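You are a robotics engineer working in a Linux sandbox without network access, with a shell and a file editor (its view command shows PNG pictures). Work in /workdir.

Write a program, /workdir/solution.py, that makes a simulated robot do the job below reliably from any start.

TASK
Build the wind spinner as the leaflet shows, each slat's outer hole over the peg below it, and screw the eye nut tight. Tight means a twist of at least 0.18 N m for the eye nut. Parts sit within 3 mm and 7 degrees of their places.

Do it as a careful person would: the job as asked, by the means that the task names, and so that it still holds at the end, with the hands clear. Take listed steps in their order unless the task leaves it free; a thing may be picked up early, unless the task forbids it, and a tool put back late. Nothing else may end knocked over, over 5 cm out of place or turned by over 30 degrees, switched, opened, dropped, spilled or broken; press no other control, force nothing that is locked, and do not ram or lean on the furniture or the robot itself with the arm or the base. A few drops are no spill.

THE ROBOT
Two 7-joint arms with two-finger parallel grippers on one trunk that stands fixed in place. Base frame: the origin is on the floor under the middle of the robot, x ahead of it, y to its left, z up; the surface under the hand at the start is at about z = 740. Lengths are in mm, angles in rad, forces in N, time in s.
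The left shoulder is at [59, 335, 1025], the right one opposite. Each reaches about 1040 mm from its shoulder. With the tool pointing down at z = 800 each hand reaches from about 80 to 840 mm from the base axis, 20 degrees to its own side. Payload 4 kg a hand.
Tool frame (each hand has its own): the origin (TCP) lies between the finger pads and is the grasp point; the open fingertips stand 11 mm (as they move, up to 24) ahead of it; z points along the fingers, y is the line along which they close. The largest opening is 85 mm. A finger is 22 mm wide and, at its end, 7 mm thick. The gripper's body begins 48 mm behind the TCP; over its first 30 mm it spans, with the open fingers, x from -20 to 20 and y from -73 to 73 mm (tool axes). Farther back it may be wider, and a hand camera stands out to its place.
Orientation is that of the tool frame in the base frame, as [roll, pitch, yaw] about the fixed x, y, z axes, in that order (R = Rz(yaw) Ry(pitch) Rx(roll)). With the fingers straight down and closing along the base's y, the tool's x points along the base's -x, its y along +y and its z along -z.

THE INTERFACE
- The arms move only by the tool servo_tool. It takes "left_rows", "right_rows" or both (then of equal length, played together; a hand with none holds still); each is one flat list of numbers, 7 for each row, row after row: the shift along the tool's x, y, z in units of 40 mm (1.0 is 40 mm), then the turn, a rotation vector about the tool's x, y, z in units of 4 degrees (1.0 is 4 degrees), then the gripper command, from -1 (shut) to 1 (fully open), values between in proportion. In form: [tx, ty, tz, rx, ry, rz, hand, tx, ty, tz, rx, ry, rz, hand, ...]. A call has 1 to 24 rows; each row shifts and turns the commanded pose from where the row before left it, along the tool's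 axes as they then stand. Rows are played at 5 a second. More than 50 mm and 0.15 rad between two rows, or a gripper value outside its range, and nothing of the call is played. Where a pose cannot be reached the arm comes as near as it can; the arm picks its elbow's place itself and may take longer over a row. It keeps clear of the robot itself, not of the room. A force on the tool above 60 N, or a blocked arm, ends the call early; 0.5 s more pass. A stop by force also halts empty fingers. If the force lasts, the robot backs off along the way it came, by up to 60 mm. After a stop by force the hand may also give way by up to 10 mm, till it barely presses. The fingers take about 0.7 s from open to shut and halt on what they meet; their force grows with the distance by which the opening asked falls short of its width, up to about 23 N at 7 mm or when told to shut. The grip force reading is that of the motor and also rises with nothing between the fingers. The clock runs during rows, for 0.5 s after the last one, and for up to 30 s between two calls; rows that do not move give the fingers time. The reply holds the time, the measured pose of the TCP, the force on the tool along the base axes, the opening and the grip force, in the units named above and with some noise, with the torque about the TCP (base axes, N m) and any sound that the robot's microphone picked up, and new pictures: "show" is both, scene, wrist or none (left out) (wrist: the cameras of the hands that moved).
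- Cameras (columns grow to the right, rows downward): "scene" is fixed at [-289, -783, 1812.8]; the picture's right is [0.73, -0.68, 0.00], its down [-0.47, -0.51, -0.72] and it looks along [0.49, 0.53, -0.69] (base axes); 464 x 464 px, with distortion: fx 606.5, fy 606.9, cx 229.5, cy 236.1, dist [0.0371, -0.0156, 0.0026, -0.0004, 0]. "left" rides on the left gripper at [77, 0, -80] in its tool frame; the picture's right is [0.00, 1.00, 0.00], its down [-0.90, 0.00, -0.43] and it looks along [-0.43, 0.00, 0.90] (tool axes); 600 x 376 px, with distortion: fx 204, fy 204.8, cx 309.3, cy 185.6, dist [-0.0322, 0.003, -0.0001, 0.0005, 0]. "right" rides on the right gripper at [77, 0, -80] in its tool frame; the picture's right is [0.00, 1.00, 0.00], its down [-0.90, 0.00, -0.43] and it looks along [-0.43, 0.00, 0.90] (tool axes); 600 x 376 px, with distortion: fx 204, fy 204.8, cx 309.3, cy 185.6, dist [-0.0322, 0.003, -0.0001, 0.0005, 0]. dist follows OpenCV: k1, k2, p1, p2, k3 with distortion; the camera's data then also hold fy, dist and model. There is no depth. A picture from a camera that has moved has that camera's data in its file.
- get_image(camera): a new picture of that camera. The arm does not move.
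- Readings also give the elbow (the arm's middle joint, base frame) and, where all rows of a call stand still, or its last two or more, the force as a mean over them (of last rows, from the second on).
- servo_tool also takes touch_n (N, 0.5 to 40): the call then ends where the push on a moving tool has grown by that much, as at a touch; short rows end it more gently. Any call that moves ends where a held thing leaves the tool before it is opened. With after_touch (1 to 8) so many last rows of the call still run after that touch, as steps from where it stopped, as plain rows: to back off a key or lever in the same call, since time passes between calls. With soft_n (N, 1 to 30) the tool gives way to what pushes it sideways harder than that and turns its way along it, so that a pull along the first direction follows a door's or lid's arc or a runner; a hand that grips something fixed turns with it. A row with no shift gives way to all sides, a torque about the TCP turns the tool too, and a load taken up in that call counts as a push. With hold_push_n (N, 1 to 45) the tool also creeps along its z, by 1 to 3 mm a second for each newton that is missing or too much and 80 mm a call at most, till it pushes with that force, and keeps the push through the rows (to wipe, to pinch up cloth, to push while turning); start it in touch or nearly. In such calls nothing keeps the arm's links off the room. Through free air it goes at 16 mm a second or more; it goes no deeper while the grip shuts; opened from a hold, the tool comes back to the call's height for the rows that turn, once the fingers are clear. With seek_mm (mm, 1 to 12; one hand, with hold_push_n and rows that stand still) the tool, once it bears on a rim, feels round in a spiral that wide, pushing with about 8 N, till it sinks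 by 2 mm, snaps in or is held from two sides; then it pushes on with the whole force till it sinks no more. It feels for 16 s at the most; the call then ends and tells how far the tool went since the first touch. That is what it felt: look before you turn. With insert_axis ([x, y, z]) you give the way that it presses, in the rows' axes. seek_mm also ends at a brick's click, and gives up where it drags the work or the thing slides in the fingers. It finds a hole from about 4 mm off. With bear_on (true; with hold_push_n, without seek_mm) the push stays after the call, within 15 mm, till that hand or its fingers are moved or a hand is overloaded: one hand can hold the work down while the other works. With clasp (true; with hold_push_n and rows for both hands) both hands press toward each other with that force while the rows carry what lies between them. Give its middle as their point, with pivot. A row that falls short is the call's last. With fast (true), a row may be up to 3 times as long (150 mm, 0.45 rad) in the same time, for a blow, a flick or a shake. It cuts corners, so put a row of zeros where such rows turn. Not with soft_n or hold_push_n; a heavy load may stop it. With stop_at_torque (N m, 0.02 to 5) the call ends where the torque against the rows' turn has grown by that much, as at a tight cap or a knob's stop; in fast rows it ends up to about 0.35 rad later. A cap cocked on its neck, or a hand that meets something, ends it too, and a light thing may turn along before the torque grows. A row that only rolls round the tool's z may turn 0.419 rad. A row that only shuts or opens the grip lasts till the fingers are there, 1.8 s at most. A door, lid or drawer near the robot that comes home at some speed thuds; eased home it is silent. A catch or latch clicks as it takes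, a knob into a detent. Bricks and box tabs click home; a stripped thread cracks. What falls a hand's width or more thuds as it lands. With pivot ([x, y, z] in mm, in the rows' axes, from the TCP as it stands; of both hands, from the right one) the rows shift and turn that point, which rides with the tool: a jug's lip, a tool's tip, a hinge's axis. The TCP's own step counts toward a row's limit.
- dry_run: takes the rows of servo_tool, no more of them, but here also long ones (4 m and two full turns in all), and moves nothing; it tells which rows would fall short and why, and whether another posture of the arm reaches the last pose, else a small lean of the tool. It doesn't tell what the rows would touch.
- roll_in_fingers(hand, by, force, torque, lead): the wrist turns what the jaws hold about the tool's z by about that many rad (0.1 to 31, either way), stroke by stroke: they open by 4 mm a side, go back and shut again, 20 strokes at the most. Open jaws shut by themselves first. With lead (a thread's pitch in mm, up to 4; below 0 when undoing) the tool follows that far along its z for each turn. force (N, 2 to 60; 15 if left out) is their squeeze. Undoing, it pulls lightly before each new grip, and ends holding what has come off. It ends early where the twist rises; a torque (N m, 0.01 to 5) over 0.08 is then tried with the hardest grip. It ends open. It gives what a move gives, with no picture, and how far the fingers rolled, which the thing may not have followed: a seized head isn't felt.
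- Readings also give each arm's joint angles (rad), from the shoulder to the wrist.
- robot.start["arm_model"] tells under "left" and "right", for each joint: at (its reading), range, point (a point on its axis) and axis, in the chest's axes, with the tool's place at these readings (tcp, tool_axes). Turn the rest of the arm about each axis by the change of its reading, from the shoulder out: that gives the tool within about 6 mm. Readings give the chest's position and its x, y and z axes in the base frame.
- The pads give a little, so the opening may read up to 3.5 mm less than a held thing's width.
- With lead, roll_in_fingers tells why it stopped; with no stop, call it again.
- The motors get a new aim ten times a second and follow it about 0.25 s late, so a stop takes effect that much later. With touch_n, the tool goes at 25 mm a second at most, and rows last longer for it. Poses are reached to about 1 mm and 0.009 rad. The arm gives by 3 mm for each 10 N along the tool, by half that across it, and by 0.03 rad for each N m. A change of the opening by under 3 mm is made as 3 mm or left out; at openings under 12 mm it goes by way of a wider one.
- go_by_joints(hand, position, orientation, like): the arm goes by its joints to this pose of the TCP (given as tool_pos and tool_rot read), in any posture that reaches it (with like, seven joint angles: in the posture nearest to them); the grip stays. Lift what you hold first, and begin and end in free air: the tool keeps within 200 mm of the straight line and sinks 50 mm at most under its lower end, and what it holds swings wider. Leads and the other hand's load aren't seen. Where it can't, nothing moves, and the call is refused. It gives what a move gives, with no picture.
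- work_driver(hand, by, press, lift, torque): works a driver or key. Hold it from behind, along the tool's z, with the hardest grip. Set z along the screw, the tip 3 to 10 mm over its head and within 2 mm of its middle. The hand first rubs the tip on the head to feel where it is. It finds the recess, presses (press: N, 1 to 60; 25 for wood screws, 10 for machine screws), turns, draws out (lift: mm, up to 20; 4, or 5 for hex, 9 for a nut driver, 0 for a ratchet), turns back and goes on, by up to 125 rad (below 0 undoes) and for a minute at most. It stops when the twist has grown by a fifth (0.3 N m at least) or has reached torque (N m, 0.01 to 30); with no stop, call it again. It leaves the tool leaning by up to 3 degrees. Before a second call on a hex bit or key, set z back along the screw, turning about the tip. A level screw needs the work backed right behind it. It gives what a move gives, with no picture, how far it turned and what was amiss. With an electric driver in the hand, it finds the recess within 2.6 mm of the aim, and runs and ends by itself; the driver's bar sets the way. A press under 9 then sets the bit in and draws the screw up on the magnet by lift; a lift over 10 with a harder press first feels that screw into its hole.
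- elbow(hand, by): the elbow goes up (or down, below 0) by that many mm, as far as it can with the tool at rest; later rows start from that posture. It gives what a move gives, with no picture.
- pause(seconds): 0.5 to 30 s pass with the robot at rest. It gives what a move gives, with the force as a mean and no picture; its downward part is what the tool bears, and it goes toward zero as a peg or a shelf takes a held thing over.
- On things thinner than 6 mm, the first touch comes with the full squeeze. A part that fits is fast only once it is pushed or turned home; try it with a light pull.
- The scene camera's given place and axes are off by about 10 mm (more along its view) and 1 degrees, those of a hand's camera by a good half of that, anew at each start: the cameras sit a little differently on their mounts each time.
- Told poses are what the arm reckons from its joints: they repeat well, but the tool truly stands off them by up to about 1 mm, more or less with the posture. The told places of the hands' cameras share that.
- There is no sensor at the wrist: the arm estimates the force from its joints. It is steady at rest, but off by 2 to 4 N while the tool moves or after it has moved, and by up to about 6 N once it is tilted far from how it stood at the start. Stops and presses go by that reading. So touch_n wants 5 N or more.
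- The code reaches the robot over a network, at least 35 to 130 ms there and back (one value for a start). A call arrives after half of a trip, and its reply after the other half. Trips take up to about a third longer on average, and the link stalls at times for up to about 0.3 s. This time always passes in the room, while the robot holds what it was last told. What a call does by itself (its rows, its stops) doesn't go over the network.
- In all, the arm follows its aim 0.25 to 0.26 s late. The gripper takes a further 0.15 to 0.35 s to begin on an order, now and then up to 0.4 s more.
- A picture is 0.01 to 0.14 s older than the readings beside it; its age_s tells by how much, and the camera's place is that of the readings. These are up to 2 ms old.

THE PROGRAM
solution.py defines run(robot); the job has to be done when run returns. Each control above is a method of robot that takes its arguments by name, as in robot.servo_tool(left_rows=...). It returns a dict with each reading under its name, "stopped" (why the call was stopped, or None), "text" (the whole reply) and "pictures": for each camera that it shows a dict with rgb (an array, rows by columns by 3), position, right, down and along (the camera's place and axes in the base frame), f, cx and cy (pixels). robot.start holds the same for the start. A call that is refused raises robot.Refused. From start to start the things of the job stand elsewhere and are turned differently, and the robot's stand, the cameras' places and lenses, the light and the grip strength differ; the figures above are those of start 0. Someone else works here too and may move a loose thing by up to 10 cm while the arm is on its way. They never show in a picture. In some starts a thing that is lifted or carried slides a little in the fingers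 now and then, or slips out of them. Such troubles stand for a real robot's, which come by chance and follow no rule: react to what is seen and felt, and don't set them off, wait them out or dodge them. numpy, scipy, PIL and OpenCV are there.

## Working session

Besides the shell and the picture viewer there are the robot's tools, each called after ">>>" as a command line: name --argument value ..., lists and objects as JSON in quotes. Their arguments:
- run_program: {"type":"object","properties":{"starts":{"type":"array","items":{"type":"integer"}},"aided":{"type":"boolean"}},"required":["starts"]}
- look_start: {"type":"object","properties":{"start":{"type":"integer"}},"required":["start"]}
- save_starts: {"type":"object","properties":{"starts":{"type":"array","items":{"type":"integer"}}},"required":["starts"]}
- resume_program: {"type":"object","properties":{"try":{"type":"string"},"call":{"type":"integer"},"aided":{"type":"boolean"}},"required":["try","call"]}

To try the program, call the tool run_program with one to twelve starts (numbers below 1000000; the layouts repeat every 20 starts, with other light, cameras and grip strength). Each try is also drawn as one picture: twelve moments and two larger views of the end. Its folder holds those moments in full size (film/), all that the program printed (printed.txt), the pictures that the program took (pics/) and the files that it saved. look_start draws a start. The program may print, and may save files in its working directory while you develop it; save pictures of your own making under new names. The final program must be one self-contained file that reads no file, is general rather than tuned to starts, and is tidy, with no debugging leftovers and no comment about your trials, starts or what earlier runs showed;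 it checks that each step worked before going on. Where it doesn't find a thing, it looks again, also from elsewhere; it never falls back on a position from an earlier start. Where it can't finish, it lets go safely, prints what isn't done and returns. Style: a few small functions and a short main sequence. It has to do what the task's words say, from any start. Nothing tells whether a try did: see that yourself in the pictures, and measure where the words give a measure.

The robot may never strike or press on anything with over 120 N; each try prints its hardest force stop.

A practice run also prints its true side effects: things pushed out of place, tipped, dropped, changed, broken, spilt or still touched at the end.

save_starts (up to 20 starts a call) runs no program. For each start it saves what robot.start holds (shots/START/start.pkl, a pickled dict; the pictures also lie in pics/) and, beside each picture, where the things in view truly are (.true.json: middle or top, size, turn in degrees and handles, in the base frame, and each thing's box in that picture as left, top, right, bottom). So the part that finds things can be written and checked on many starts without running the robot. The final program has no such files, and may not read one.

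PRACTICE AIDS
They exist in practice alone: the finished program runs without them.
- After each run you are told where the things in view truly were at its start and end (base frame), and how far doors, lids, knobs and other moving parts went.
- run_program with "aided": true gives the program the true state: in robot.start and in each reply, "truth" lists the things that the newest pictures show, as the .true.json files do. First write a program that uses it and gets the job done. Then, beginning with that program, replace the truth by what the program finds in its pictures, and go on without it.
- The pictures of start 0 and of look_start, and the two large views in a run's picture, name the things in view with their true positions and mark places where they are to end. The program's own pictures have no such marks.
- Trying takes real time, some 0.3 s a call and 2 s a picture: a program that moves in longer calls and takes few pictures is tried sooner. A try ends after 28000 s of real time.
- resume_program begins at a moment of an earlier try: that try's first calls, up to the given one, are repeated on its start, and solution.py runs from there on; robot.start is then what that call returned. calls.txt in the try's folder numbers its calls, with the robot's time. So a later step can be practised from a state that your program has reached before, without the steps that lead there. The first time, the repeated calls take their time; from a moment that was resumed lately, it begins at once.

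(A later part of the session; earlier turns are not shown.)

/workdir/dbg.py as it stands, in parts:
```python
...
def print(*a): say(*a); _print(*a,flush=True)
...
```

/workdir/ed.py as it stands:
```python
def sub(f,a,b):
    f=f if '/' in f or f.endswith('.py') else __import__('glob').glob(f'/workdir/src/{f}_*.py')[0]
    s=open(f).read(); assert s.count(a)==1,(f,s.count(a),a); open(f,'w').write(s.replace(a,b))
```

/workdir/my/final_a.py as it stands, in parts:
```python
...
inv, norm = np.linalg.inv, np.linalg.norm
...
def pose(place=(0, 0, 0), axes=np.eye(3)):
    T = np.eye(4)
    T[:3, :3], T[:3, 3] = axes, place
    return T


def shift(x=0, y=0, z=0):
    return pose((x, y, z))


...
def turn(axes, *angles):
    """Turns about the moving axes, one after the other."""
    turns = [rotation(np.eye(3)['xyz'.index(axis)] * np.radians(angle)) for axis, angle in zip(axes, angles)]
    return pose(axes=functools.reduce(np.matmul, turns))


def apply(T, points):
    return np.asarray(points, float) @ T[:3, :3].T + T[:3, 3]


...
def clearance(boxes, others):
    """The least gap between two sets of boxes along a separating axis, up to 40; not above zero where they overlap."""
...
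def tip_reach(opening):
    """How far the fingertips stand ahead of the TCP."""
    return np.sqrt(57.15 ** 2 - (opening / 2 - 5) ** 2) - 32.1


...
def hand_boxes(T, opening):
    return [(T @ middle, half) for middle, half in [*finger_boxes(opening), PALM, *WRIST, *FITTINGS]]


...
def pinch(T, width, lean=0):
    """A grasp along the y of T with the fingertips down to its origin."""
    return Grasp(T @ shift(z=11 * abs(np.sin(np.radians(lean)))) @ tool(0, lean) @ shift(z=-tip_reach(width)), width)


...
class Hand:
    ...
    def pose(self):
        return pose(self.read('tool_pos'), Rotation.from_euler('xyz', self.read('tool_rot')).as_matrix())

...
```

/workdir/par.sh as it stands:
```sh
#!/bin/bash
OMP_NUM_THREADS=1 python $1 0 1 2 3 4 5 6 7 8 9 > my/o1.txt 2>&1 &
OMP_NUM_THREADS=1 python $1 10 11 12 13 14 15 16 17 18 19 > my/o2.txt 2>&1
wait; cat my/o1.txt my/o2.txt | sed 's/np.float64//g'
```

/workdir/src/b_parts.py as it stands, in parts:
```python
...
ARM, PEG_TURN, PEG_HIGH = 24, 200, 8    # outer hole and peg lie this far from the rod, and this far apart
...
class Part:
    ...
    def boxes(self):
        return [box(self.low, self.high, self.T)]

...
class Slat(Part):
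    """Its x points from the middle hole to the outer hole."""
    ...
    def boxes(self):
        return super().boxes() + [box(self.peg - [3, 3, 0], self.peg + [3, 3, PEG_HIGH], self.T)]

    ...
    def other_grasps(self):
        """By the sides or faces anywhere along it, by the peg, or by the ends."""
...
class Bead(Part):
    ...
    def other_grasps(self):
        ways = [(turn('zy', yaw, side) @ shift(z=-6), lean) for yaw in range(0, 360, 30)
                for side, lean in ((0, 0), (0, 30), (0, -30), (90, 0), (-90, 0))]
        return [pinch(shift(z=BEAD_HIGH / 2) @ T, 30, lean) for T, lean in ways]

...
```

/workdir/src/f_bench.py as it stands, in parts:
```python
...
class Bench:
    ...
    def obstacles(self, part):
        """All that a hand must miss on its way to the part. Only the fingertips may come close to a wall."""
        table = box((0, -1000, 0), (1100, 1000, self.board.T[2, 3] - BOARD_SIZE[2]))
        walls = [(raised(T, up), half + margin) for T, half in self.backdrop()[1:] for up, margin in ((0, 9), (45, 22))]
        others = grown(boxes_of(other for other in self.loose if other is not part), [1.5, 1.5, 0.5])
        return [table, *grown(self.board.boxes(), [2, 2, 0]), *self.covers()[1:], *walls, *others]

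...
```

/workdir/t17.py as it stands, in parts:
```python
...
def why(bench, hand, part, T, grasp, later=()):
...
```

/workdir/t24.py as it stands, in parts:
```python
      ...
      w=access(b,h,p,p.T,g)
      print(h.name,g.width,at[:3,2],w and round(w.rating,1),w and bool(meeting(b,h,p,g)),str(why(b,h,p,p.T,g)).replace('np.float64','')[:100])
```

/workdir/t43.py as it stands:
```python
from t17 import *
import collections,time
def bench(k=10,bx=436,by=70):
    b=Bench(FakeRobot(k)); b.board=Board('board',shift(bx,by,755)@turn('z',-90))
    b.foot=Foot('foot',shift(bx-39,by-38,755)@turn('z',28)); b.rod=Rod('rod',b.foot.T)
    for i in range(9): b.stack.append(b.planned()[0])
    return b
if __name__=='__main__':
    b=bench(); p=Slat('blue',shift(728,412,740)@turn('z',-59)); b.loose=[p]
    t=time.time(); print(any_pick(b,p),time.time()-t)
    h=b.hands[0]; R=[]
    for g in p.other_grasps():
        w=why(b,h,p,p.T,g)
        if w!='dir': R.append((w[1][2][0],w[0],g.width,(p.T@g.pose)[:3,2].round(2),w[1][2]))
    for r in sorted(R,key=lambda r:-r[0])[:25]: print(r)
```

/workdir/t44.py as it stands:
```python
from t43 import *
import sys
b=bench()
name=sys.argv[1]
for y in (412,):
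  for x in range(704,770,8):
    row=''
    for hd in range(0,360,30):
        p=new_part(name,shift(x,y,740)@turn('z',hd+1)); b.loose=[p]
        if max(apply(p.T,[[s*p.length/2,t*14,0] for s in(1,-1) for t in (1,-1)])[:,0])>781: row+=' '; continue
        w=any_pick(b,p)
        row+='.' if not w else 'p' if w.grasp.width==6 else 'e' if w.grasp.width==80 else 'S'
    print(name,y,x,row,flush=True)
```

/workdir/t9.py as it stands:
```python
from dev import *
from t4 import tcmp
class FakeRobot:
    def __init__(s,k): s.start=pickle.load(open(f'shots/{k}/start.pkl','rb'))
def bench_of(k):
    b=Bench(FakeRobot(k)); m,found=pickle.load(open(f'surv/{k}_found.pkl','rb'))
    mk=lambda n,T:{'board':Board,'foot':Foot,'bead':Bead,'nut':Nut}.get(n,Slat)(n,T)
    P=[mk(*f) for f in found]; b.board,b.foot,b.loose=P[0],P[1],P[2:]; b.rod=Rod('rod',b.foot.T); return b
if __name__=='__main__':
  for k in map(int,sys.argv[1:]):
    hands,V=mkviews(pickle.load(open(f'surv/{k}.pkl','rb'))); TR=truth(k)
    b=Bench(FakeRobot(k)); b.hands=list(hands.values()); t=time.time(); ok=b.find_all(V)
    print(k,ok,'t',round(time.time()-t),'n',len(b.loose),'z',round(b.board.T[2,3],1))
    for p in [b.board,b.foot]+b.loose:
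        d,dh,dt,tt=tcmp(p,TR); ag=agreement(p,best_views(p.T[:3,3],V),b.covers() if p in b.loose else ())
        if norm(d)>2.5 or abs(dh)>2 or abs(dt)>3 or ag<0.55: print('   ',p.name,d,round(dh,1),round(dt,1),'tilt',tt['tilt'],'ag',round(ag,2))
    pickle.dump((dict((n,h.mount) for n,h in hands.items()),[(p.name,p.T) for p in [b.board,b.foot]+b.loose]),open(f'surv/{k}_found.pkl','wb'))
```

```bash
cd /workdir && cat > t45.py <<'E'
from t43 import *
b=bench(); p=Slat('blue',shift(728,412,740)@turn('z',121)); b.loose=[p]
h=b.hands[0]; print(apply(p.T,p.peg))
for g in p.other_grasps():
    at=p.T@g.pose
    if g.width==6 and at[0,2]>0.3:
        print(at[:3,2],at[:3,3],why(b,h,p,p.T,g))
        obs=b.obstacles(p)
        for nm,P in (('at',at),('hover',at@shift(z=-70))):
            print('   ',nm,[round(clearance([s],obs),1) for s in hand_boxes(P,22)])
E
python t45.py | sed 's/np.float64//g'
```

```text
[746.65 396.9  753.  ]
[ 0.37 -0.2  -0.91] [741.78 399.6  781.32] ('room 1.00', [((-17.61), 27, array([ 908.,   70., 1300.])), ((-17.61), 27, array([ 908.,   70., 1300.])), ((-17.62), 27, array([ 908.,   70., 1300.]))])
    at [(3.5), (9.8), (-6.6), (9.8), (-12.8), (12.4), (-17.5), (18.4), (-4.9), (-7.4), (4.0), (-6.7), (40.0), (40.0)]
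    hover [(16.4), (30.6), (15.5), (33.2), (13.1), (38.3), (8.4), (40.0), (21.0), (18.5), (29.9), (19.2), (40.0), (40.0)]
[ 0.5  -0.28 -0.82] [739.35 400.94 780.8 ] ('room 1.00', [((-9.69), 27, array([ 908.,   70., 1300.])), ((-9.69), 27, array([ 908.,   70., 1300.])), ((-9.71), 27, array([ 908.,   70., 1300.]))])
    at [(3.5), (9.8), (-5.3), (9.8), (-7.2), (18.0), (-9.6), (26.3), (5.4), (9.1), (28.3), (10.4), (33.3), (40.0)]
    hover [(25.7), (39.8), (25.6), (40.0), (27.9), (40.0), (25.6), (40.0), (40.0), (40.0), (40.0), (40.0), (40.0), (40.0)]
[ 0.42  0.01 -0.91] [741.08 396.8  781.32] ('room 1.00', [((-2.8), 27, array([ 908.,   70., 1300.])), ((-2.8), 27, array([ 908.,   70., 1300.])), ((-2.8), 27, array([ 908.,   70., 1300.]))])
    at [(8.1), (8.1), (4.0), (3.4), (8.7), (7.8), (12.8), (11.5), (15.8), (12.9), (29.6), (0.2), (40.0), (40.0)]
    hover [(27.3), (26.8), (30.2), (29.6), (38.2), (37.3), (40.0), (31.6), (40.0), (40.0), (40.0), (29.8), (40.0), (40.0)]
[ 0.57  0.01 -0.82] [738.3  396.75 780.8 ] ('room 1.00', [((-2.84), 27, array([ 908.,   70., 1300.])), ((-2.84), 27, array([ 908.,   70., 1300.])), ((-2.84), 27, array([ 908.,   70., 1300.]))])
    at [(5.4), (5.4), (4.5), (4.0), (15.1), (14.2), (21.9), (20.6), (27.5), (31.8), (40.0), (19.8), (30.4), (40.0)]
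    hover [(37.8), (37.3), (40.0), (40.0), (40.0), (40.0), (40.0), (31.4), (40.0), (40.0), (40.0), (40.0), (40.0), (40.0)]
[ 0.36  0.22 -0.91] [741.88 394.03 781.32] ('room 1.00', [((-19.48), 27, array([ 908.,   70., 1300.])), ((-19.48), 27, array([ 908.,   70., 1300.])), ((-19.49), 27, array([ 908.,   70., 1300.]))])
    at [(10.3), (3.2), (10.3), (-7.2), (12.7), (-14.1), (18.7), (-19.4), (-6.2), (-8.7), (-5.5), (-7.0), (8.1), (-8.9)]
    hover [(30.6), (15.6), (33.2), (14.4), (38.0), (11.3), (40.0), (-5.3), (9.6), (4.8), (17.0), (18.3), (25.6), (32.8)]
[ 0.49  0.3  -0.82] [739.5 392.6 780.8] ('room 1.00', [((-16.54), 2, array([721.,  70., 847.])), ((-16.54), 2, array([721.,  70., 847.])), ((-16.54), 2, array([721.,  70., 847.]))])
    at [(10.3), (3.2), (10.3), (-5.8), (18.2), (-8.6), (26.5), (-11.6), (3.8), (-4.5), (-9.3), (9.8), (2.6), (-10.6)]
    hover [(39.7), (24.7), (40.0), (24.3), (40.0), (15.2), (40.0), (-16.5), (0.9), (3.3), (20.0), (39.4), (24.9), (40.0)]
```

```bash
cd /workdir && cat > e2.py <<'E'
from ed import sub
sub('f','((0, 9), (45, 22))]','((0, 9), (85, 22))]')
sub('b','''        for yaw, (x, z, lean) in itertools.product(range(0, 360, 30), ((0, 1.5, 0), (0, 3, 0), (5, 1, 25), (6, 1, 35))):
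''','''        for yaw, (x, z, lean) in itertools.product(range(0, 360, 30), ((0, 1.5, 0), (0, 3, 0), (5, 1, 25), (6, 1, 35))):
''')
E
python e2.py; OMP_NUM_THREADS=1 python t44.py blue > my/o1.txt & OMP_NUM_THREADS=1 python t44.py yellow > my/o2.txt; wait; paste my/o1.txt my/o2.txt; awk 'length>120' src/*.py; cat t10.py
```

```text
blue 412 704 SSSSSSSSSSSS	yellow 412 704 SSSSSSSSSSSS
blue 412 712 SSpppSSSpeSS	yellow 412 712 SSpppSSSppSS
blue 412 720 SSeppSSSpepS	yellow 412 720   Spp   ppS 
blue 412 728 SSpppSSppepS	yellow 412 728   ppp   ppS 
blue 412 736 Sppe.SS.pepS	yellow 412 736   pp    pp  
blue 412 744   p..   ppp 	yellow 412 744    .     p  
blue 412 752    .     p  	yellow 412 752    .     p  
blue 412 760    .     .  	yellow 412 760    .     .  
blue 412 768             	yellow 412 768             
from t9 import *
def gd(g):
    tip=g.pose@shift(z=tip_reach(g.width)); return f'w{g.width:.0f} tip{tip[:3,3].round()} z{g.pose[:3,2].round(1)}'
def sim_rearr(b,p):
    w=any_pick(b,p)
    if not w: return f'<<{p.name} IMPOSSIBLE>> '
    o=f'<{p.name} t{tilt(p.T):.0f} {w.hand.name[0]} r{w.rating:.1f} {gd(w.grasp)} sp{w.opening-w.grasp.width:.0f}'
    h,g=w.hand,w.grasp
    if not from_above(g):
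        T,g=meeting(b,h,p,g); h=b.other(h); o+=f' -> {gd(g)}'
    h.load,h.grip,h.width=p,inv(g.pose),g.width
    pl=next(free_places(b,h),None); h.load=None
    if not pl: return o+' NO PLACE>> '
    p.T=pl.T; return o+f' to {p.T[:2,3].round()} r{pl.rating:.1f}> '
for k in map(int,sys.argv[1:]):
    b=bench_of(k); out=f'{k}: '; t=time.time()
    for name in ORDER+['nut']:
        p=min((p for p in b.loose if p.name==name),key=lambda p:norm(p.T[:2,3]-b.rod.T[:2,3]))
        for o in b.loose:
            if o is not p and in_the_way(b,o) and any_pick(b,o): out+='\n      early '+sim_rearr(b,o)
        w=best(direct_picks(b,p,p.T))
        if not w: out+='\n      '+sim_rearr(b,p); w=best(direct_picks(b,p,p.T))
        if w: out+=f'{name[0]}{w.hand.name[0].upper()}{180-tilt(w.grasp.pose):.0f}'+(f'({w.opening-w.grasp.width:.0f})' if w.opening-w.grasp.width<15.9 else '')+' '
        else: out+=f'{name}-FAIL '
        p.T=b.planned()[0].T; b.loose.remove(p); b.stack.append(p)
    print(out,'t',round(time.time()-t),flush=True)
```

```bash
cd /workdir && ./par.sh t10.py | cut -c1-230
```

```text
0: bR35 gL35 yL35 
      early <nut t104 l r5.6 w24 tip[-2. -7.  4.] z[-0.2 -0.9  0.3] sp16 -> w6 tip[ 0.  0. 23.] z[-0.  0. -1.] to [ 468. -200.] r5.4> oL35 rL25 rR25 oR25 yR25 gR35 bL25 bL0 nR0  t 25
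1: bR35 gR35 yR35 oL35 rR25 rL25 oR25 yL0 gL0 
      <blue t0 l r8.4 w80 tip[0. 0. 2.] z[ 0.  0. -1.] sp5 to [435. 209.] r4.0> bL0 bL0 
      <nut t104 l r6.0 w24 tip[-0. -8.  4.] z[-0.  -0.9  0.3] sp16 -> w6 tip[ 0.  0. 23.] z[-0.  0. -1.] to [ 435. -231.] r5.5> nR0  t 47
2: 
      <blue t0 r r8.6 w6 tip[-29.  -8.  20.] z[-0.6  0.  -0.8] sp16 to [ 485. -148.] r5.1> bR35 gR35 yL35 oL35 rR25 rL25 oR25 yR25 gL0 
      <blue t157 l r5.4 w80 tip[ 0.  3. 10.] z[0.  0.6 0.8] sp5 -> w28 tip[20. -0.  8.] z[ 0.5 -0.  -0.9] to [ 445. -228.] r5.3> bR0 bL0 
      <nut t104 l r6.0 w24 tip[-0. -8.  4.] z[-0.  -0.9  0.3] sp16 -> w6 tip[ 0.  0. 23.] z[-0.  0. -1.] to [ 445. -228.] r5.5> nR0  t 41
3: bL35 gL35 
      <yellow t0 l r9.6 w28 tip[0. 0. 2.] z[ 0.  0. -1.] sp16 to [425. 352.] r5.4> yL35 oL35 
      <red t0 l r8.9 w6 tip[-29.  -8.  20.] z[-0.6  0.  -0.8] sp16 to [385. 352.] r4.2> rL25 rL25 oL25 yR25 gL0 bL0 bL0 
      <nut t132 l r6.1 w24 tip[-4. -7.  4.] z[-0.5 -0.8  0.3] sp16 -> w6 tip[ 0.  0. 23.] z[-0.  0. -1.] to [ 466. -208.] r5.4> nR0  t 35
4: bL35 
      early <nut t107 l r5.7 w24 tip[-0. -8.  4.] z[-0.  -0.9  0.3] sp16 -> w6 tip[ 0.  0. 23.] z[-0.  0. -1.] to [ 436. -231.] r5.5> gL35 yL35 oL35 rR25 rL25 oR25 yR25 gR25 bR0 bL0 nR0  t 13
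5: bR35 gR35(6) 
      early <nut t106 r r5.7 w24 tip[-0. -8. -1.] z[-0.  -1.  -0.3] sp16 -> w6 tip[ 0.  0. 28.] z[ 0.4 -0.  -0.9] to [486. 240.] r5.4> yR35 oR35 rL25 rR25 oL25 
      <yellow t0 l r8.4 w6 tip[-26. -13.  20.] z[-0.3 -0.5 -0.8] sp16 to [406. 200.] r3.9> yL0 gL0 bL0 bL0 nL0  t 20
6: bR35 gR35 yR35 oR35 rR25 
      early <nut t104 r r5.4 w24 tip[-2. -7.  4.] z[-0.2 -0.9  0.3] sp16 -> w6 tip[ 0.  0. 23.] z[-0.  0. -1.] to [566. 201.] r5.4> rL25 oL25(10) yL0 gL35 
      <blue t0 l r8.7 w6 tip[-29.  -8.  20.] z[-0.6  0.  -0.8] sp16 to [446. 201.] r5.3> bL0 bL0 nL0  t 38
7: bR35 gR35 yL35(10) oL35 rL25 rR25 
      <orange t0 r r8.6 w6 tip[-29.  -8.  20.] z[-0.6  0.  -0.8] sp16 to [ 436. -220.] r4.9> oR25 yR0 gL0 bL0 bL0 
      <nut t106 r r6.1 w24 tip[-0. -8.  3.] z[-0. -1. -0.] sp16 -> w6 tip[ 0.  0. 23.] z[-0.  0. -1.] to [436. 220.] r5.4> nL0  t 48
8: bR35 gL35 yR35(6) oL35 
      early <nut t106 l r5.6 w24 tip[ 2. -7.  4.] z[ 0.2 -0.9  0.3] sp16 -> w6 tip[ 0.  0. 23.] z[-0.  0. -1.] to [ 507. -211.] r5.4> rL25 rR25 oL25 yL0 gR25 bL0 bL0 nR0  t 19
9: bL35(10) gR35 yR35 oL35 rL25 rR25(10) oR25 yL0 gL0 bR0 bL0 
      <nut t133 r r5.6 w24 tip[-2. -6.  2.] z[-0.2 -0.7  0.6] sp16 -> w6 tip[ 0.  0. 23.] z[ 0.  0. -1.] to [445. 200.] r5.4> nL0  t 25
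10: bR35(10) gR35 yR35 oR35 rR25 rL25 
      early <nut t107 l r5.8 w24 tip[-0. -8.  3.] z[-0. -1.  0.] sp16 -> w6 tip[ 0.  0. 23.] z[-0.  0. -1.] to [ 435. -209.] r5.4> oL25 yL0 gL0 
      <blue t0 l r8.9 w6 tip[-29.  -8.  20.] z[-0.6  0.  -0.8] sp16 to [435. 231.] r4.7> bL0 bL0 nR0  t 31
11: bL35 gL35 yL35 oL35 
      early <nut t105 l r6.1 w24 tip[-0. -8.  3.] z[-0. -1. -0.] sp16 -> w6 tip[ 0.  0. 23.] z[-0.  0. -1.] to [ 383. -303.] r5.6> rL25 rR25 oR25 yR25 gL0 bR0 bL0 nR0  t 23
12: 
      <blue t15 l r9.9 w28 tip[0. 0. 2.] z[ 0.  0. -1.] sp16 to [361.  65.] r4.5> bR35 
      <green t0 l r8.8 w28 tip[0. 0. 2.] z[-0.  0. -1.] sp16 to [361.  65.] r4.5> gR35 yL35 
      <orange t0 l r8.9 w6 tip[-29.  -8.  20.] z[-0.6  0.  -0.8] sp16 to [362. 225.] r5.0> oL35 rL25 rR25(6) oR25 yR0 gR0 bR0 bL0 
      <nut t104 r r6.0 w24 tip[-0. -8.  4.] z[-0.  -0.9  0.3] sp16 -> w6 tip[ 0.  0. 23.] z[-0.  0. -1.] to [403. 264.] r5.0> nL0  t 66
13: 
      <blue t0 l r9.6 w28 tip[0. 0. 2.] z[ 0.  0. -1.] sp16 to [466. -19.] r4.1> bR35 gL35 yL35 
      early <red t0 l r9.6 w28 tip[0. 0. 2.] z[ 0.  0. -1.] sp16 to [426. 301.] r5.6> oL35 rL25 rR25 oR25 yR0 gR35 bR0 bL0 
      <nut t105 l r5.9 w24 tip[-0. -8.  3.] z[-0. -1.  0.] sp16 -> w6 tip[ 0.  0. 23.] z[-0.  0. -1.] to [ 467. -219.] r5.4> nR0  t 44
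14: bR35 gL35 yL35 oL35 rL25 rR25 oR25 yR25 gR25 bL0 bL0 
      <nut t106 l r5.5 w24 tip[ 2. -7.  4.] z[ 0.2 -0.9  0.3] sp16 -> w6 tip[ 0.  0. 23.] z[-0.  0. -1.] to [ 436. -229.] r5.5> nR0  t 55
15: bR35 gR35 yL35 oR35 rR25 rL25 oL25 yR0 gL0 bL0 bL0 
      <nut t132 r r5.7 w24 tip[ 2. -7.  4.] z[ 0.2 -0.9  0.3] sp16 -> w6 tip[ 0.  0. 23.] z[-0.  0. -1.] to [465. 210.] r5.4> nL0  t 32
16: bR35 gL35 yR35 oL35 
      early <nut t105 l r5.1 w24 tip[-0. -6.  2.] z[-0.  -0.8  0.6] sp16 -> w6 tip[ 0.  0. 23.] z[-0.  0. -1.] to [ 486. -211.] r5.4> rL25 rR25 oR25(10) 
      <yellow t35 l r8.1 w28 tip[-45.   0.   6.] z[-0.   0.2 -1. ] sp16 to [445. 269.] r5.6> yL25 gR0 
      <blue t18 l r9.3 w28 tip[20.  0.  8.] z[ 0.5  0.  -0.9] sp16 to [445. 269.] r5.0> bL25 bL0 nR0  t 29
17: bL35 gR35 yL35 oL35 rL25 rR25 oR25 yR0 gL0 bL0 bL0 
      <nut t109 r r6.2 w24 tip[ 2. -8.  3.] z[ 0.3 -1.  -0. ] sp16 -> w6 tip[ 0.  0. 23.] z[-0.  0. -1.] to [466. 224.] r5.4> nL0  t 28
18: bR35 gL35 
      <yellow t0 l r9.3 w28 tip[0. 0. 2.] z[ 0.  0. -1.] sp16 to [437. 121.] r4.9> yL35 oR35 rL25 rR25 oR25 yR25 gR25 bL0 bL0 
      <nut t107 r r6.3 w24 tip[-0. -8.  4.] z[-0.  -0.9  0.3] sp16 -> w6 tip[ 0.  0. 23.] z[-0.  0. -1.] to [437. 201.] r5.4> nL0  t 36
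19: bR35 gR35 yL35 oL35 rR25 rL25 oR25 yR0 
      <green t32 l r7.1 w6 tip[-26.  -3.  20.] z[-0.3  0.5 -0.8] sp16 to [437. 230.] r5.3> gL0 bL0 bL0 
      <nut t104 r r6.0 w24 tip[-0. -8.  4.] z[-0.  -0.9  0.3] sp16 -> w6 tip[ 0.  0. 23.] z[-0.  0. -1.] to [437. 230.] r5.5> nL0  t 27
```

>>> save_starts --starts '[410]'

```text
shots/410: start.pkl, pics/000_scene.true.json, pics/000_right.true.json, pics/000_left.true.json
```

```bash
cd /workdir && cp my/o1.txt my/p1.txt; cat > e2.py <<'E'
from ed import sub
sub('b','''ARM, PEG_TURN, PEG_HIGH = 24, 200, 8    # outer hole and peg lie this far from the rod, and this far apart
''','''ARM, PEG_TURN = 24, 200             # outer hole and peg lie this far from the rod, and this far apart
PEG_WIDE, PEG_HIGH = 6, 8
''')
sub('b','''        for yaw, (x, z, lean) in itertools.product(range(0, 360, 30), ((0, 1.5, 0), (0, 3, 0), (5, 1, 25), (6, 1, 35))):
            grasps.append(pinch(pose(self.peg) @ turn('z', yaw) @ shift(x, 0, z), 6, lean))
''','''        holds = (0, 1.5, 0), (0, 3, 0), (5, 1, 25), (6, 1, 35)
        for yaw, (x, z, lean) in itertools.product(range(0, 360, 30), holds):
            grasps.append(pinch(pose(self.peg) @ turn('z', yaw) @ shift(x, 0, z), PEG_WIDE, lean))
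''')
sub('g','''    """Grasps are the surer the nearer the fingertips come to the part's middle."""
    middle, _ = part.at(inv(grasp.pose)).boxes()[0]
    x, _, z = middle[:3, 3]
    return min(tip_reach(grasp.width) - z, 4) / 4 - abs(x) / 40
''','''    """Grasps are the surer the nearer the fingertips come to the part's middle. A peg gives little hold."""
    middle, _ = part.at(inv(grasp.pose)).boxes()[0]
    x, _, z = middle[:3, 3]
    return -2 if grasp.width == PEG_WIDE else min(tip_reach(grasp.width) - z, 4) / 4 - abs(x) / 40
''')
sub('g','other.width == 6:','other.width == PEG_WIDE:')
E
python e2.py; awk 'length>120' src/*.py; ./par.sh t10.py | cut -c1-230 | sed 's/ t [0-9]*$//' > my/new.txt; mv src src_new; cp -r my/src_bak6 src; ./par.sh t10.py | cut -c1-230 | sed 's/ t [0-9]*$//' > my/old.txt; rm -r src; mv src_new src; diff my/old.txt my/new.txt
```

```text
Still running in the background as job /tmp/bash_jobs.1000/837e62be8317 (pid 11821).
```

```bash
cd /workdir; cat /tmp/bash_jobs.1000/837e62be8317/stdout | head -150; cat /tmp/bash_jobs.1000/837e62be8317/stderr | head; ls; grep -c PEG_WIDE src/*.py; md5sum solution.py my/final_a.py
```

```text
18c18
<       <yellow t0 l r6.8 w6 tip[-23. -13.  19.] z[-0.  -0.4 -0.9] sp16 to [406. 200.] r5.3> yL0 gL0 bL0 bL0 nL0 
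---
>       <yellow t0 l r6.7 w6 tip[-23.  -8.  16.] z[ 0.  0. -1.] sp16 to [406. 200.] r5.4> yL0 gL0 bL0 bL0 nL0 
57c57
<       <green t32 l r5.3 w6 tip[-23.  -3.  19.] z[ 0.   0.4 -0.9] sp16 to [437. 230.] r5.4> gL0 bL0 bL0 
---
>       <green t32 l r6.9 w6 tip[-23.  -2.  20.] z[ 0.   0.6 -0.8] sp16 to [437. 230.] r3.9> gL0 bL0 bL0 
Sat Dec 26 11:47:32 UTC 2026
col.py
dbg.py
dev.py
e1.py
e2.py
ed.py
exp2.py
exp3.py
exp4.py
exp5.py
exp_common.py
geo.py
geo2.py
hd.py
leaf.py
lg.sh
lib0.py
mk.sh
mont.py
mont2.py
my
par.sh
pics
rp.py
runs
shots
solution.py
src
start0
surv
t1.py
t10.py
t11.py
t12.py
t13.py
t14.py
t15.py
t16.py
t17.py
t18.py
t19.py
t2.py
t20.py
t21.py
t22.py
t23.py
t24.py
t25.py
t26.py
t27.py
t28.py
t29.py
t3.py
t30.py
t31.py
t32.py
t33.py
t34.py
t35.py
t36.py
t37.py
t38.py
t39.py
t4.py
t40.py
t41.py
t42.py
t43.py
t44.py
t45.py
t5.py
t6.py
t7.py
t8.py
t9.py
tab.py
vis0.py
x_e1.py
x_exp.py
x_nonut.py
x_res.py
src/a_geom.py:0
src/b_parts.py:2
src/c_vision.py:0
src/d_hand.py:0
src/e_find.py:0
src/f_bench.py:0
src/g_plan.py:2
src/h_act.py:0
src/i_main.py:0
a30c081ad915ac32623285a64d647c8c  solution.py
a30c081ad915ac32623285a64d647c8c  my/final_a.py
```

```bash
cd /workdir && diff -r my/src_bak6 src; wc -l solution.py; cat dbg.py | head -80; cat mk.sh
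```

```text
diff -r my/src_bak6/b_parts.py src/b_parts.py
8c8,9
< ARM, PEG_TURN, PEG_HIGH = 24, 200, 8    # outer hole and peg lie this far from the rod, and this far apart
---
> ARM, PEG_TURN = 24, 200             # outer hole and peg lie this far from the rod, and this far apart
> PEG_WIDE, PEG_HIGH = 6, 8
127,130c128,132
<         for yaw, (x, z, lean) in itertools.product(range(0, 360, 90), ((0, 1.5, 0), (0, 3, 0), (5, 1, 25))):
<             grasps.append(pinch(pose(self.peg) @ turn('z', yaw) @ shift(x, 0, z), 6, lean))
<         for roll, yaw in itertools.product(range(0, 360, 20), (90, -90)) if self.length < 85 else ():
<             grasps.append(pinch(middle @ turn('xz', roll, yaw) @ shift(z=-4), self.length))
---
>         holds = (0, 1.5, 0), (0, 3, 0), (5, 1, 25), (6, 1, 35)
>         for yaw, (x, z, lean) in itertools.product(range(0, 360, 30), holds):
>             grasps.append(pinch(pose(self.peg) @ turn('z', yaw) @ shift(x, 0, z), PEG_WIDE, lean))
>         for roll, yaw, z in itertools.product(range(0, 360, 20), (90, -90), (-4, -1)) if self.length < 85 else ():
>             grasps.append(pinch(middle @ turn('xz', roll, yaw) @ shift(z=z), self.length))
diff -r my/src_bak6/f_bench.py src/f_bench.py
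44c44
<         """All that a hand must miss on its way to the part."""
---
>         """All that a hand must miss on its way to the part. Only the fingertips may come close to a wall."""
46,48c46,48
<         others = boxes_of(other for other in self.loose if other is not part)
<         return [table, *grown(self.board.boxes(), [2, 2, 0]), *self.covers()[1:], *grown(self.backdrop()[1:], 22),
<                 *grown(others, [1.5, 1.5, 0.5])]
---
>         walls = [(raised(T, up), half + margin) for T, half in self.backdrop()[1:] for up, margin in ((0, 9), (85, 22))]
>         others = grown(boxes_of(other for other in self.loose if other is not part), [1.5, 1.5, 0.5])
>         return [table, *grown(self.board.boxes(), [2, 2, 0]), *self.covers()[1:], *walls, *others]
diff -r my/src_bak6/g_plan.py src/g_plan.py
81c81
<     """Grasps are the surer the nearer the fingertips come to the part's middle."""
---
>     """Grasps are the surer the nearer the fingertips come to the part's middle. A peg gives little hold."""
84c84
<     return min(tip_reach(grasp.width) - z, 4) / 4 - abs(x) / 40
---
>     return -2 if grasp.width == PEG_WIDE else min(tip_reach(grasp.width) - z, 4) / 4 - abs(x) / 40
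94c94
<         if not -0.75 < A[:3, 2] @ B[:3, 2] < 0.5 or other.width == 6:
---
>         if not -0.75 < A[:3, 2] @ B[:3, 2] < 0.5 or other.width == PEG_WIDE:
1642 solution.py


# ======== development only
import pickle, time, traceback
np.set_printoptions(suppress=True,linewidth=220,precision=2)
LOG=[]; B=[None]; T0=time.time()
def six(T,U=np.eye(4)): return offset(U,T)*[1,1,1,57.3,57.3,57.3]
def desc(p): return f"{p.name} {p.T[:3,3]} h{heading(p.T[:,0]):.1f} t{tilt(p.T):.1f}"
def say(*a):
    n=NC[0]; t=max(h.reading['time'] for h in B[0].hands) if B[0] else 0
    _print(f'[{n} {t:.0f}s r{time.time()-T0:.0f}]',*a,flush=True,file=SAY)
_print=print; SAY=open('say.txt','w')
def print(*a): say(*a); _print(*a,flush=True)
NC=[0]; TR=open('trace.txt','w')
def state(h): return f"{h.name[0]} p{h.pose[:3,3]} F{h.read('wrist_force')} M{h.read('moment')} op{h.read('opening')} gf{h.read('grip_force')} {h.reading['stopped'] or ''}"
class Counted:
    def __init__(s,r): s.r=r; s.start=r.start; s.Refused=r.Refused
    def __getattr__(s,n):
        f=getattr(s.r,n)
        def g(**k):
            NC[0]+=1
            try: out=f(**k)
            except s.r.Refused as e: say('REFUSED',n,e); raise
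            hs=[h for h in ('left','right') if k.get('hand')==h or f'{h}_rows' in k]
            opts={a:b for a,b in k.items() if a not in('left_rows','right_rows','show','position','orientation','like','hand')}
            for h in hs: TR.write(f"{NC[0]} {out['time']:.1f} {n[:5]} {h[0]} n{len(k.get(h+'_rows',[]))//7} {opts or ''} p{np.array(out[h+'_tool_pos'])} r{np.degrees(out[h+'_tool_rot']).round(1)} F{np.array(out[h+'_wrist_force'])} M{np.array(out[h+'_moment'])} op{out[h+'_opening']} gf{out[h+'_grip_force']} q{np.array(out[h+'_joint angles'])} {out['stopped'] or ''}\n"); TR.flush()
            if out.get('stopped') and 'as was asked' not in str(out['stopped']): say('  stopped:',n,out['stopped'])
            if 'sound' in out.get('text','').lower() or 'thud' in out.get('text','').lower() or 'crack' in out.get('text','').lower(): say('  TEXT',[l for l in out['text'].split('\n') if any(w in l.lower() for w in('sound','thud','crack'))])
            return out
        return g
def wrap_fn(owner,name,after=None,before=None):
    f=owner[name] if isinstance(owner,dict) else getattr(owner,name)
    def g(*a,**k):
        c=before(*a,**k) if before else None
        r=f(*a,**k)
        if after: after(r,c,*a,**k)
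        return r
    owner.__setitem__(name,g) if isinstance(owner,dict) else setattr(owner,name,g)
G=globals()
_look=Hand.look
def look(s):
    g=s.grip if s.load else None
    try: v=_look(s)
    finally:
        d=dict(s.reading['pictures'][s.name]); d.update(hand=s.name,tool=s.pose,opening=float(s.read('opening')),mount=s.mount,call=NC[0],load=s.load and s.load.name,grip=s.grip,grey=s.grey); LOG.append(d)
    if g is not None:
        v2=View(s.reading['pictures'][s.name],s)
        say('   look',len(LOG)-1,'inhand',six(inv(g)@s.grip),'ag',round(agreement(s.load.at(v.tool@s.grip),[v2]),2))
    return v
Hand.look=look
def snap(b,tag=''):
    pickle.dump(dict(hands=[dict(aim=h.aim,gap=h.gap,mount=h.mount,grey=h.grey,ground=h.ground,load=h.load and (h.load.name,h.load.T),grip=h.grip,width=h.width) for h in b.hands],
        board=b.board.T,foot=b.foot.T,rod=b.rod.T,loose=[(p.name,p.T) for p in b.loose],stack=[(p.name,p.T) for p in b.stack]),open(f'snap_{NC[0]}.pkl','wb'))
wrap_fn(Bench,'__init__',lambda r,c,s,robot:B.__setitem__(0,s))
wrap_fn(Bench,'survey',lambda r,c,s:say('survey',len(s.loose),'of',len(s.needed()),desc(s.foot),[desc(p) for p in s.loose if tilt(p.T)>1 or p.T[2,3]<750]))
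wrap_fn(G,'next_step',None,lambda b:(say('== step',len(b.stack),b.needed()[0]),snap(b)))
wrap_fn(G,'pick',lambda r,c,b,p,w:say('  picked',r,'hover fix',six(inv(c)@p.T),state(w.hand)),lambda b,p,w:(say('  pick',desc(p),w.hand.name,f'lean {180-tilt(w.grasp.pose):.0f} w{w.grasp.width} op{w.opening} r{w.rating:.1f}'),p.T)[1])
wrap_fn(Bench,'follow',lambda r,c,s,v,*a:say('   follow',r,'rod moved',(s.rod.T-c[0])[:2,3],'rod-top',(s.rod.T-(s.stack or [s.foot])[-1].T)[:2,3],'turn',round(wrap(heading(s.foot.T[:,0])-c[1]),1)),lambda s,v,*a:(s.rod.T,heading(s.foot.T[:,0])))
wrap_fn(G,'slip_on_rod',lambda r,c,b,h,seat:say('   on rod; probe',(inv(seat)@r)[:2,3],state(h)))
wrap_fn(G,'set_down',lambda r,c,h,seat:say('   set down; calls',NC[0]-c,'height',h.load and round(height_over(h,seat),1),state(h)),lambda h,s:NC[0])
wrap_fn(Bench,'inspect',lambda r,c,s,v,*a:len(s.stack)>c or say('   inspect',r,'NOT STACKED'),lambda s,v,*a:len(s.stack))
wrap_fn(G,'hand_over',lambda r,c,b,g:say('  handed over',state(r)),lambda b,g:say('  hand over'))
wrap_fn(G,'lay_down',lambda r,c,b,h:say('  laid',desc(b.loose[-1])),lambda b,h:say('  lay down'))
wrap_fn(G,'put_aside',None,lambda b,h:say('  put aside'))
wrap_fn(G,'touch_rod',lambda r,c,b,h,T:(h.load.name=='nut' or r<5) and say('    touch',round(r,1),state(h)))
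wrap_fn(G,'twist',lambda r,c,h,a,p,l:(TQ.__setitem__(0,r[1]),say('   twist',round(a),round(p),round(l,2),'->',round(r[0]),r[1],state(h)[:110])))
wrap_fn(G,'screw_down',lambda r,c,b,h,n,g:say('  screwed; height',round(b.thread,2),'rss',__import__('resource').getrusage(0).ru_maxrss//1024),lambda b,h,n,g:say('  screw from',round(n.T[2,3]-b.planned()[0].T[2,3],1),h.name))
wrap_fn(G,'examine',lambda r,c,b,p:say('  examined',desc(p)),lambda b,p:say('  examine',desc(p)))
wrap_fn(Hand,'release',lambda r,c,s,g:g==46 and say('      borne',round(TQ[0]-s.read('moment')[2],2)))
wrap_fn(Bench,'see_on_rod',lambda r,c,s,v,*a:r and say('   see',r.name,six(inv(s.planned()[0].T)@r.T),round(agreement(r,v,s.covers()),2)))
TQ=[0]
wrap_fn(Hand,'arrive',lambda r,c,s,goal,ran:(not r) and TR.write(f'   not arrived: miss {six(goal,s.pose)}\n'))
def resume(robot,path,call):
    S=pickle.load(open(f'{path}/snap_{call}.pkl','rb')); NC[0]=call
    k=int(path.split('start')[1].split('_')[0])
    if 'arm_model' not in robot.start:
        robot.start={**pickle.load(open(f'{path}/start.pkl','rb')),**robot.start}
    b=Bench(robot)
    for h,d in zip(b.hands,S['hands']):
        for k,v in d.items(): setattr(h,k,v)
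#!/bin/bash
cat src/[a-y]_*.py dbg.py "$@" > solution.py && python -c "import ast;ast.parse(open('solution.py').read())" && wc -l solution.py
```

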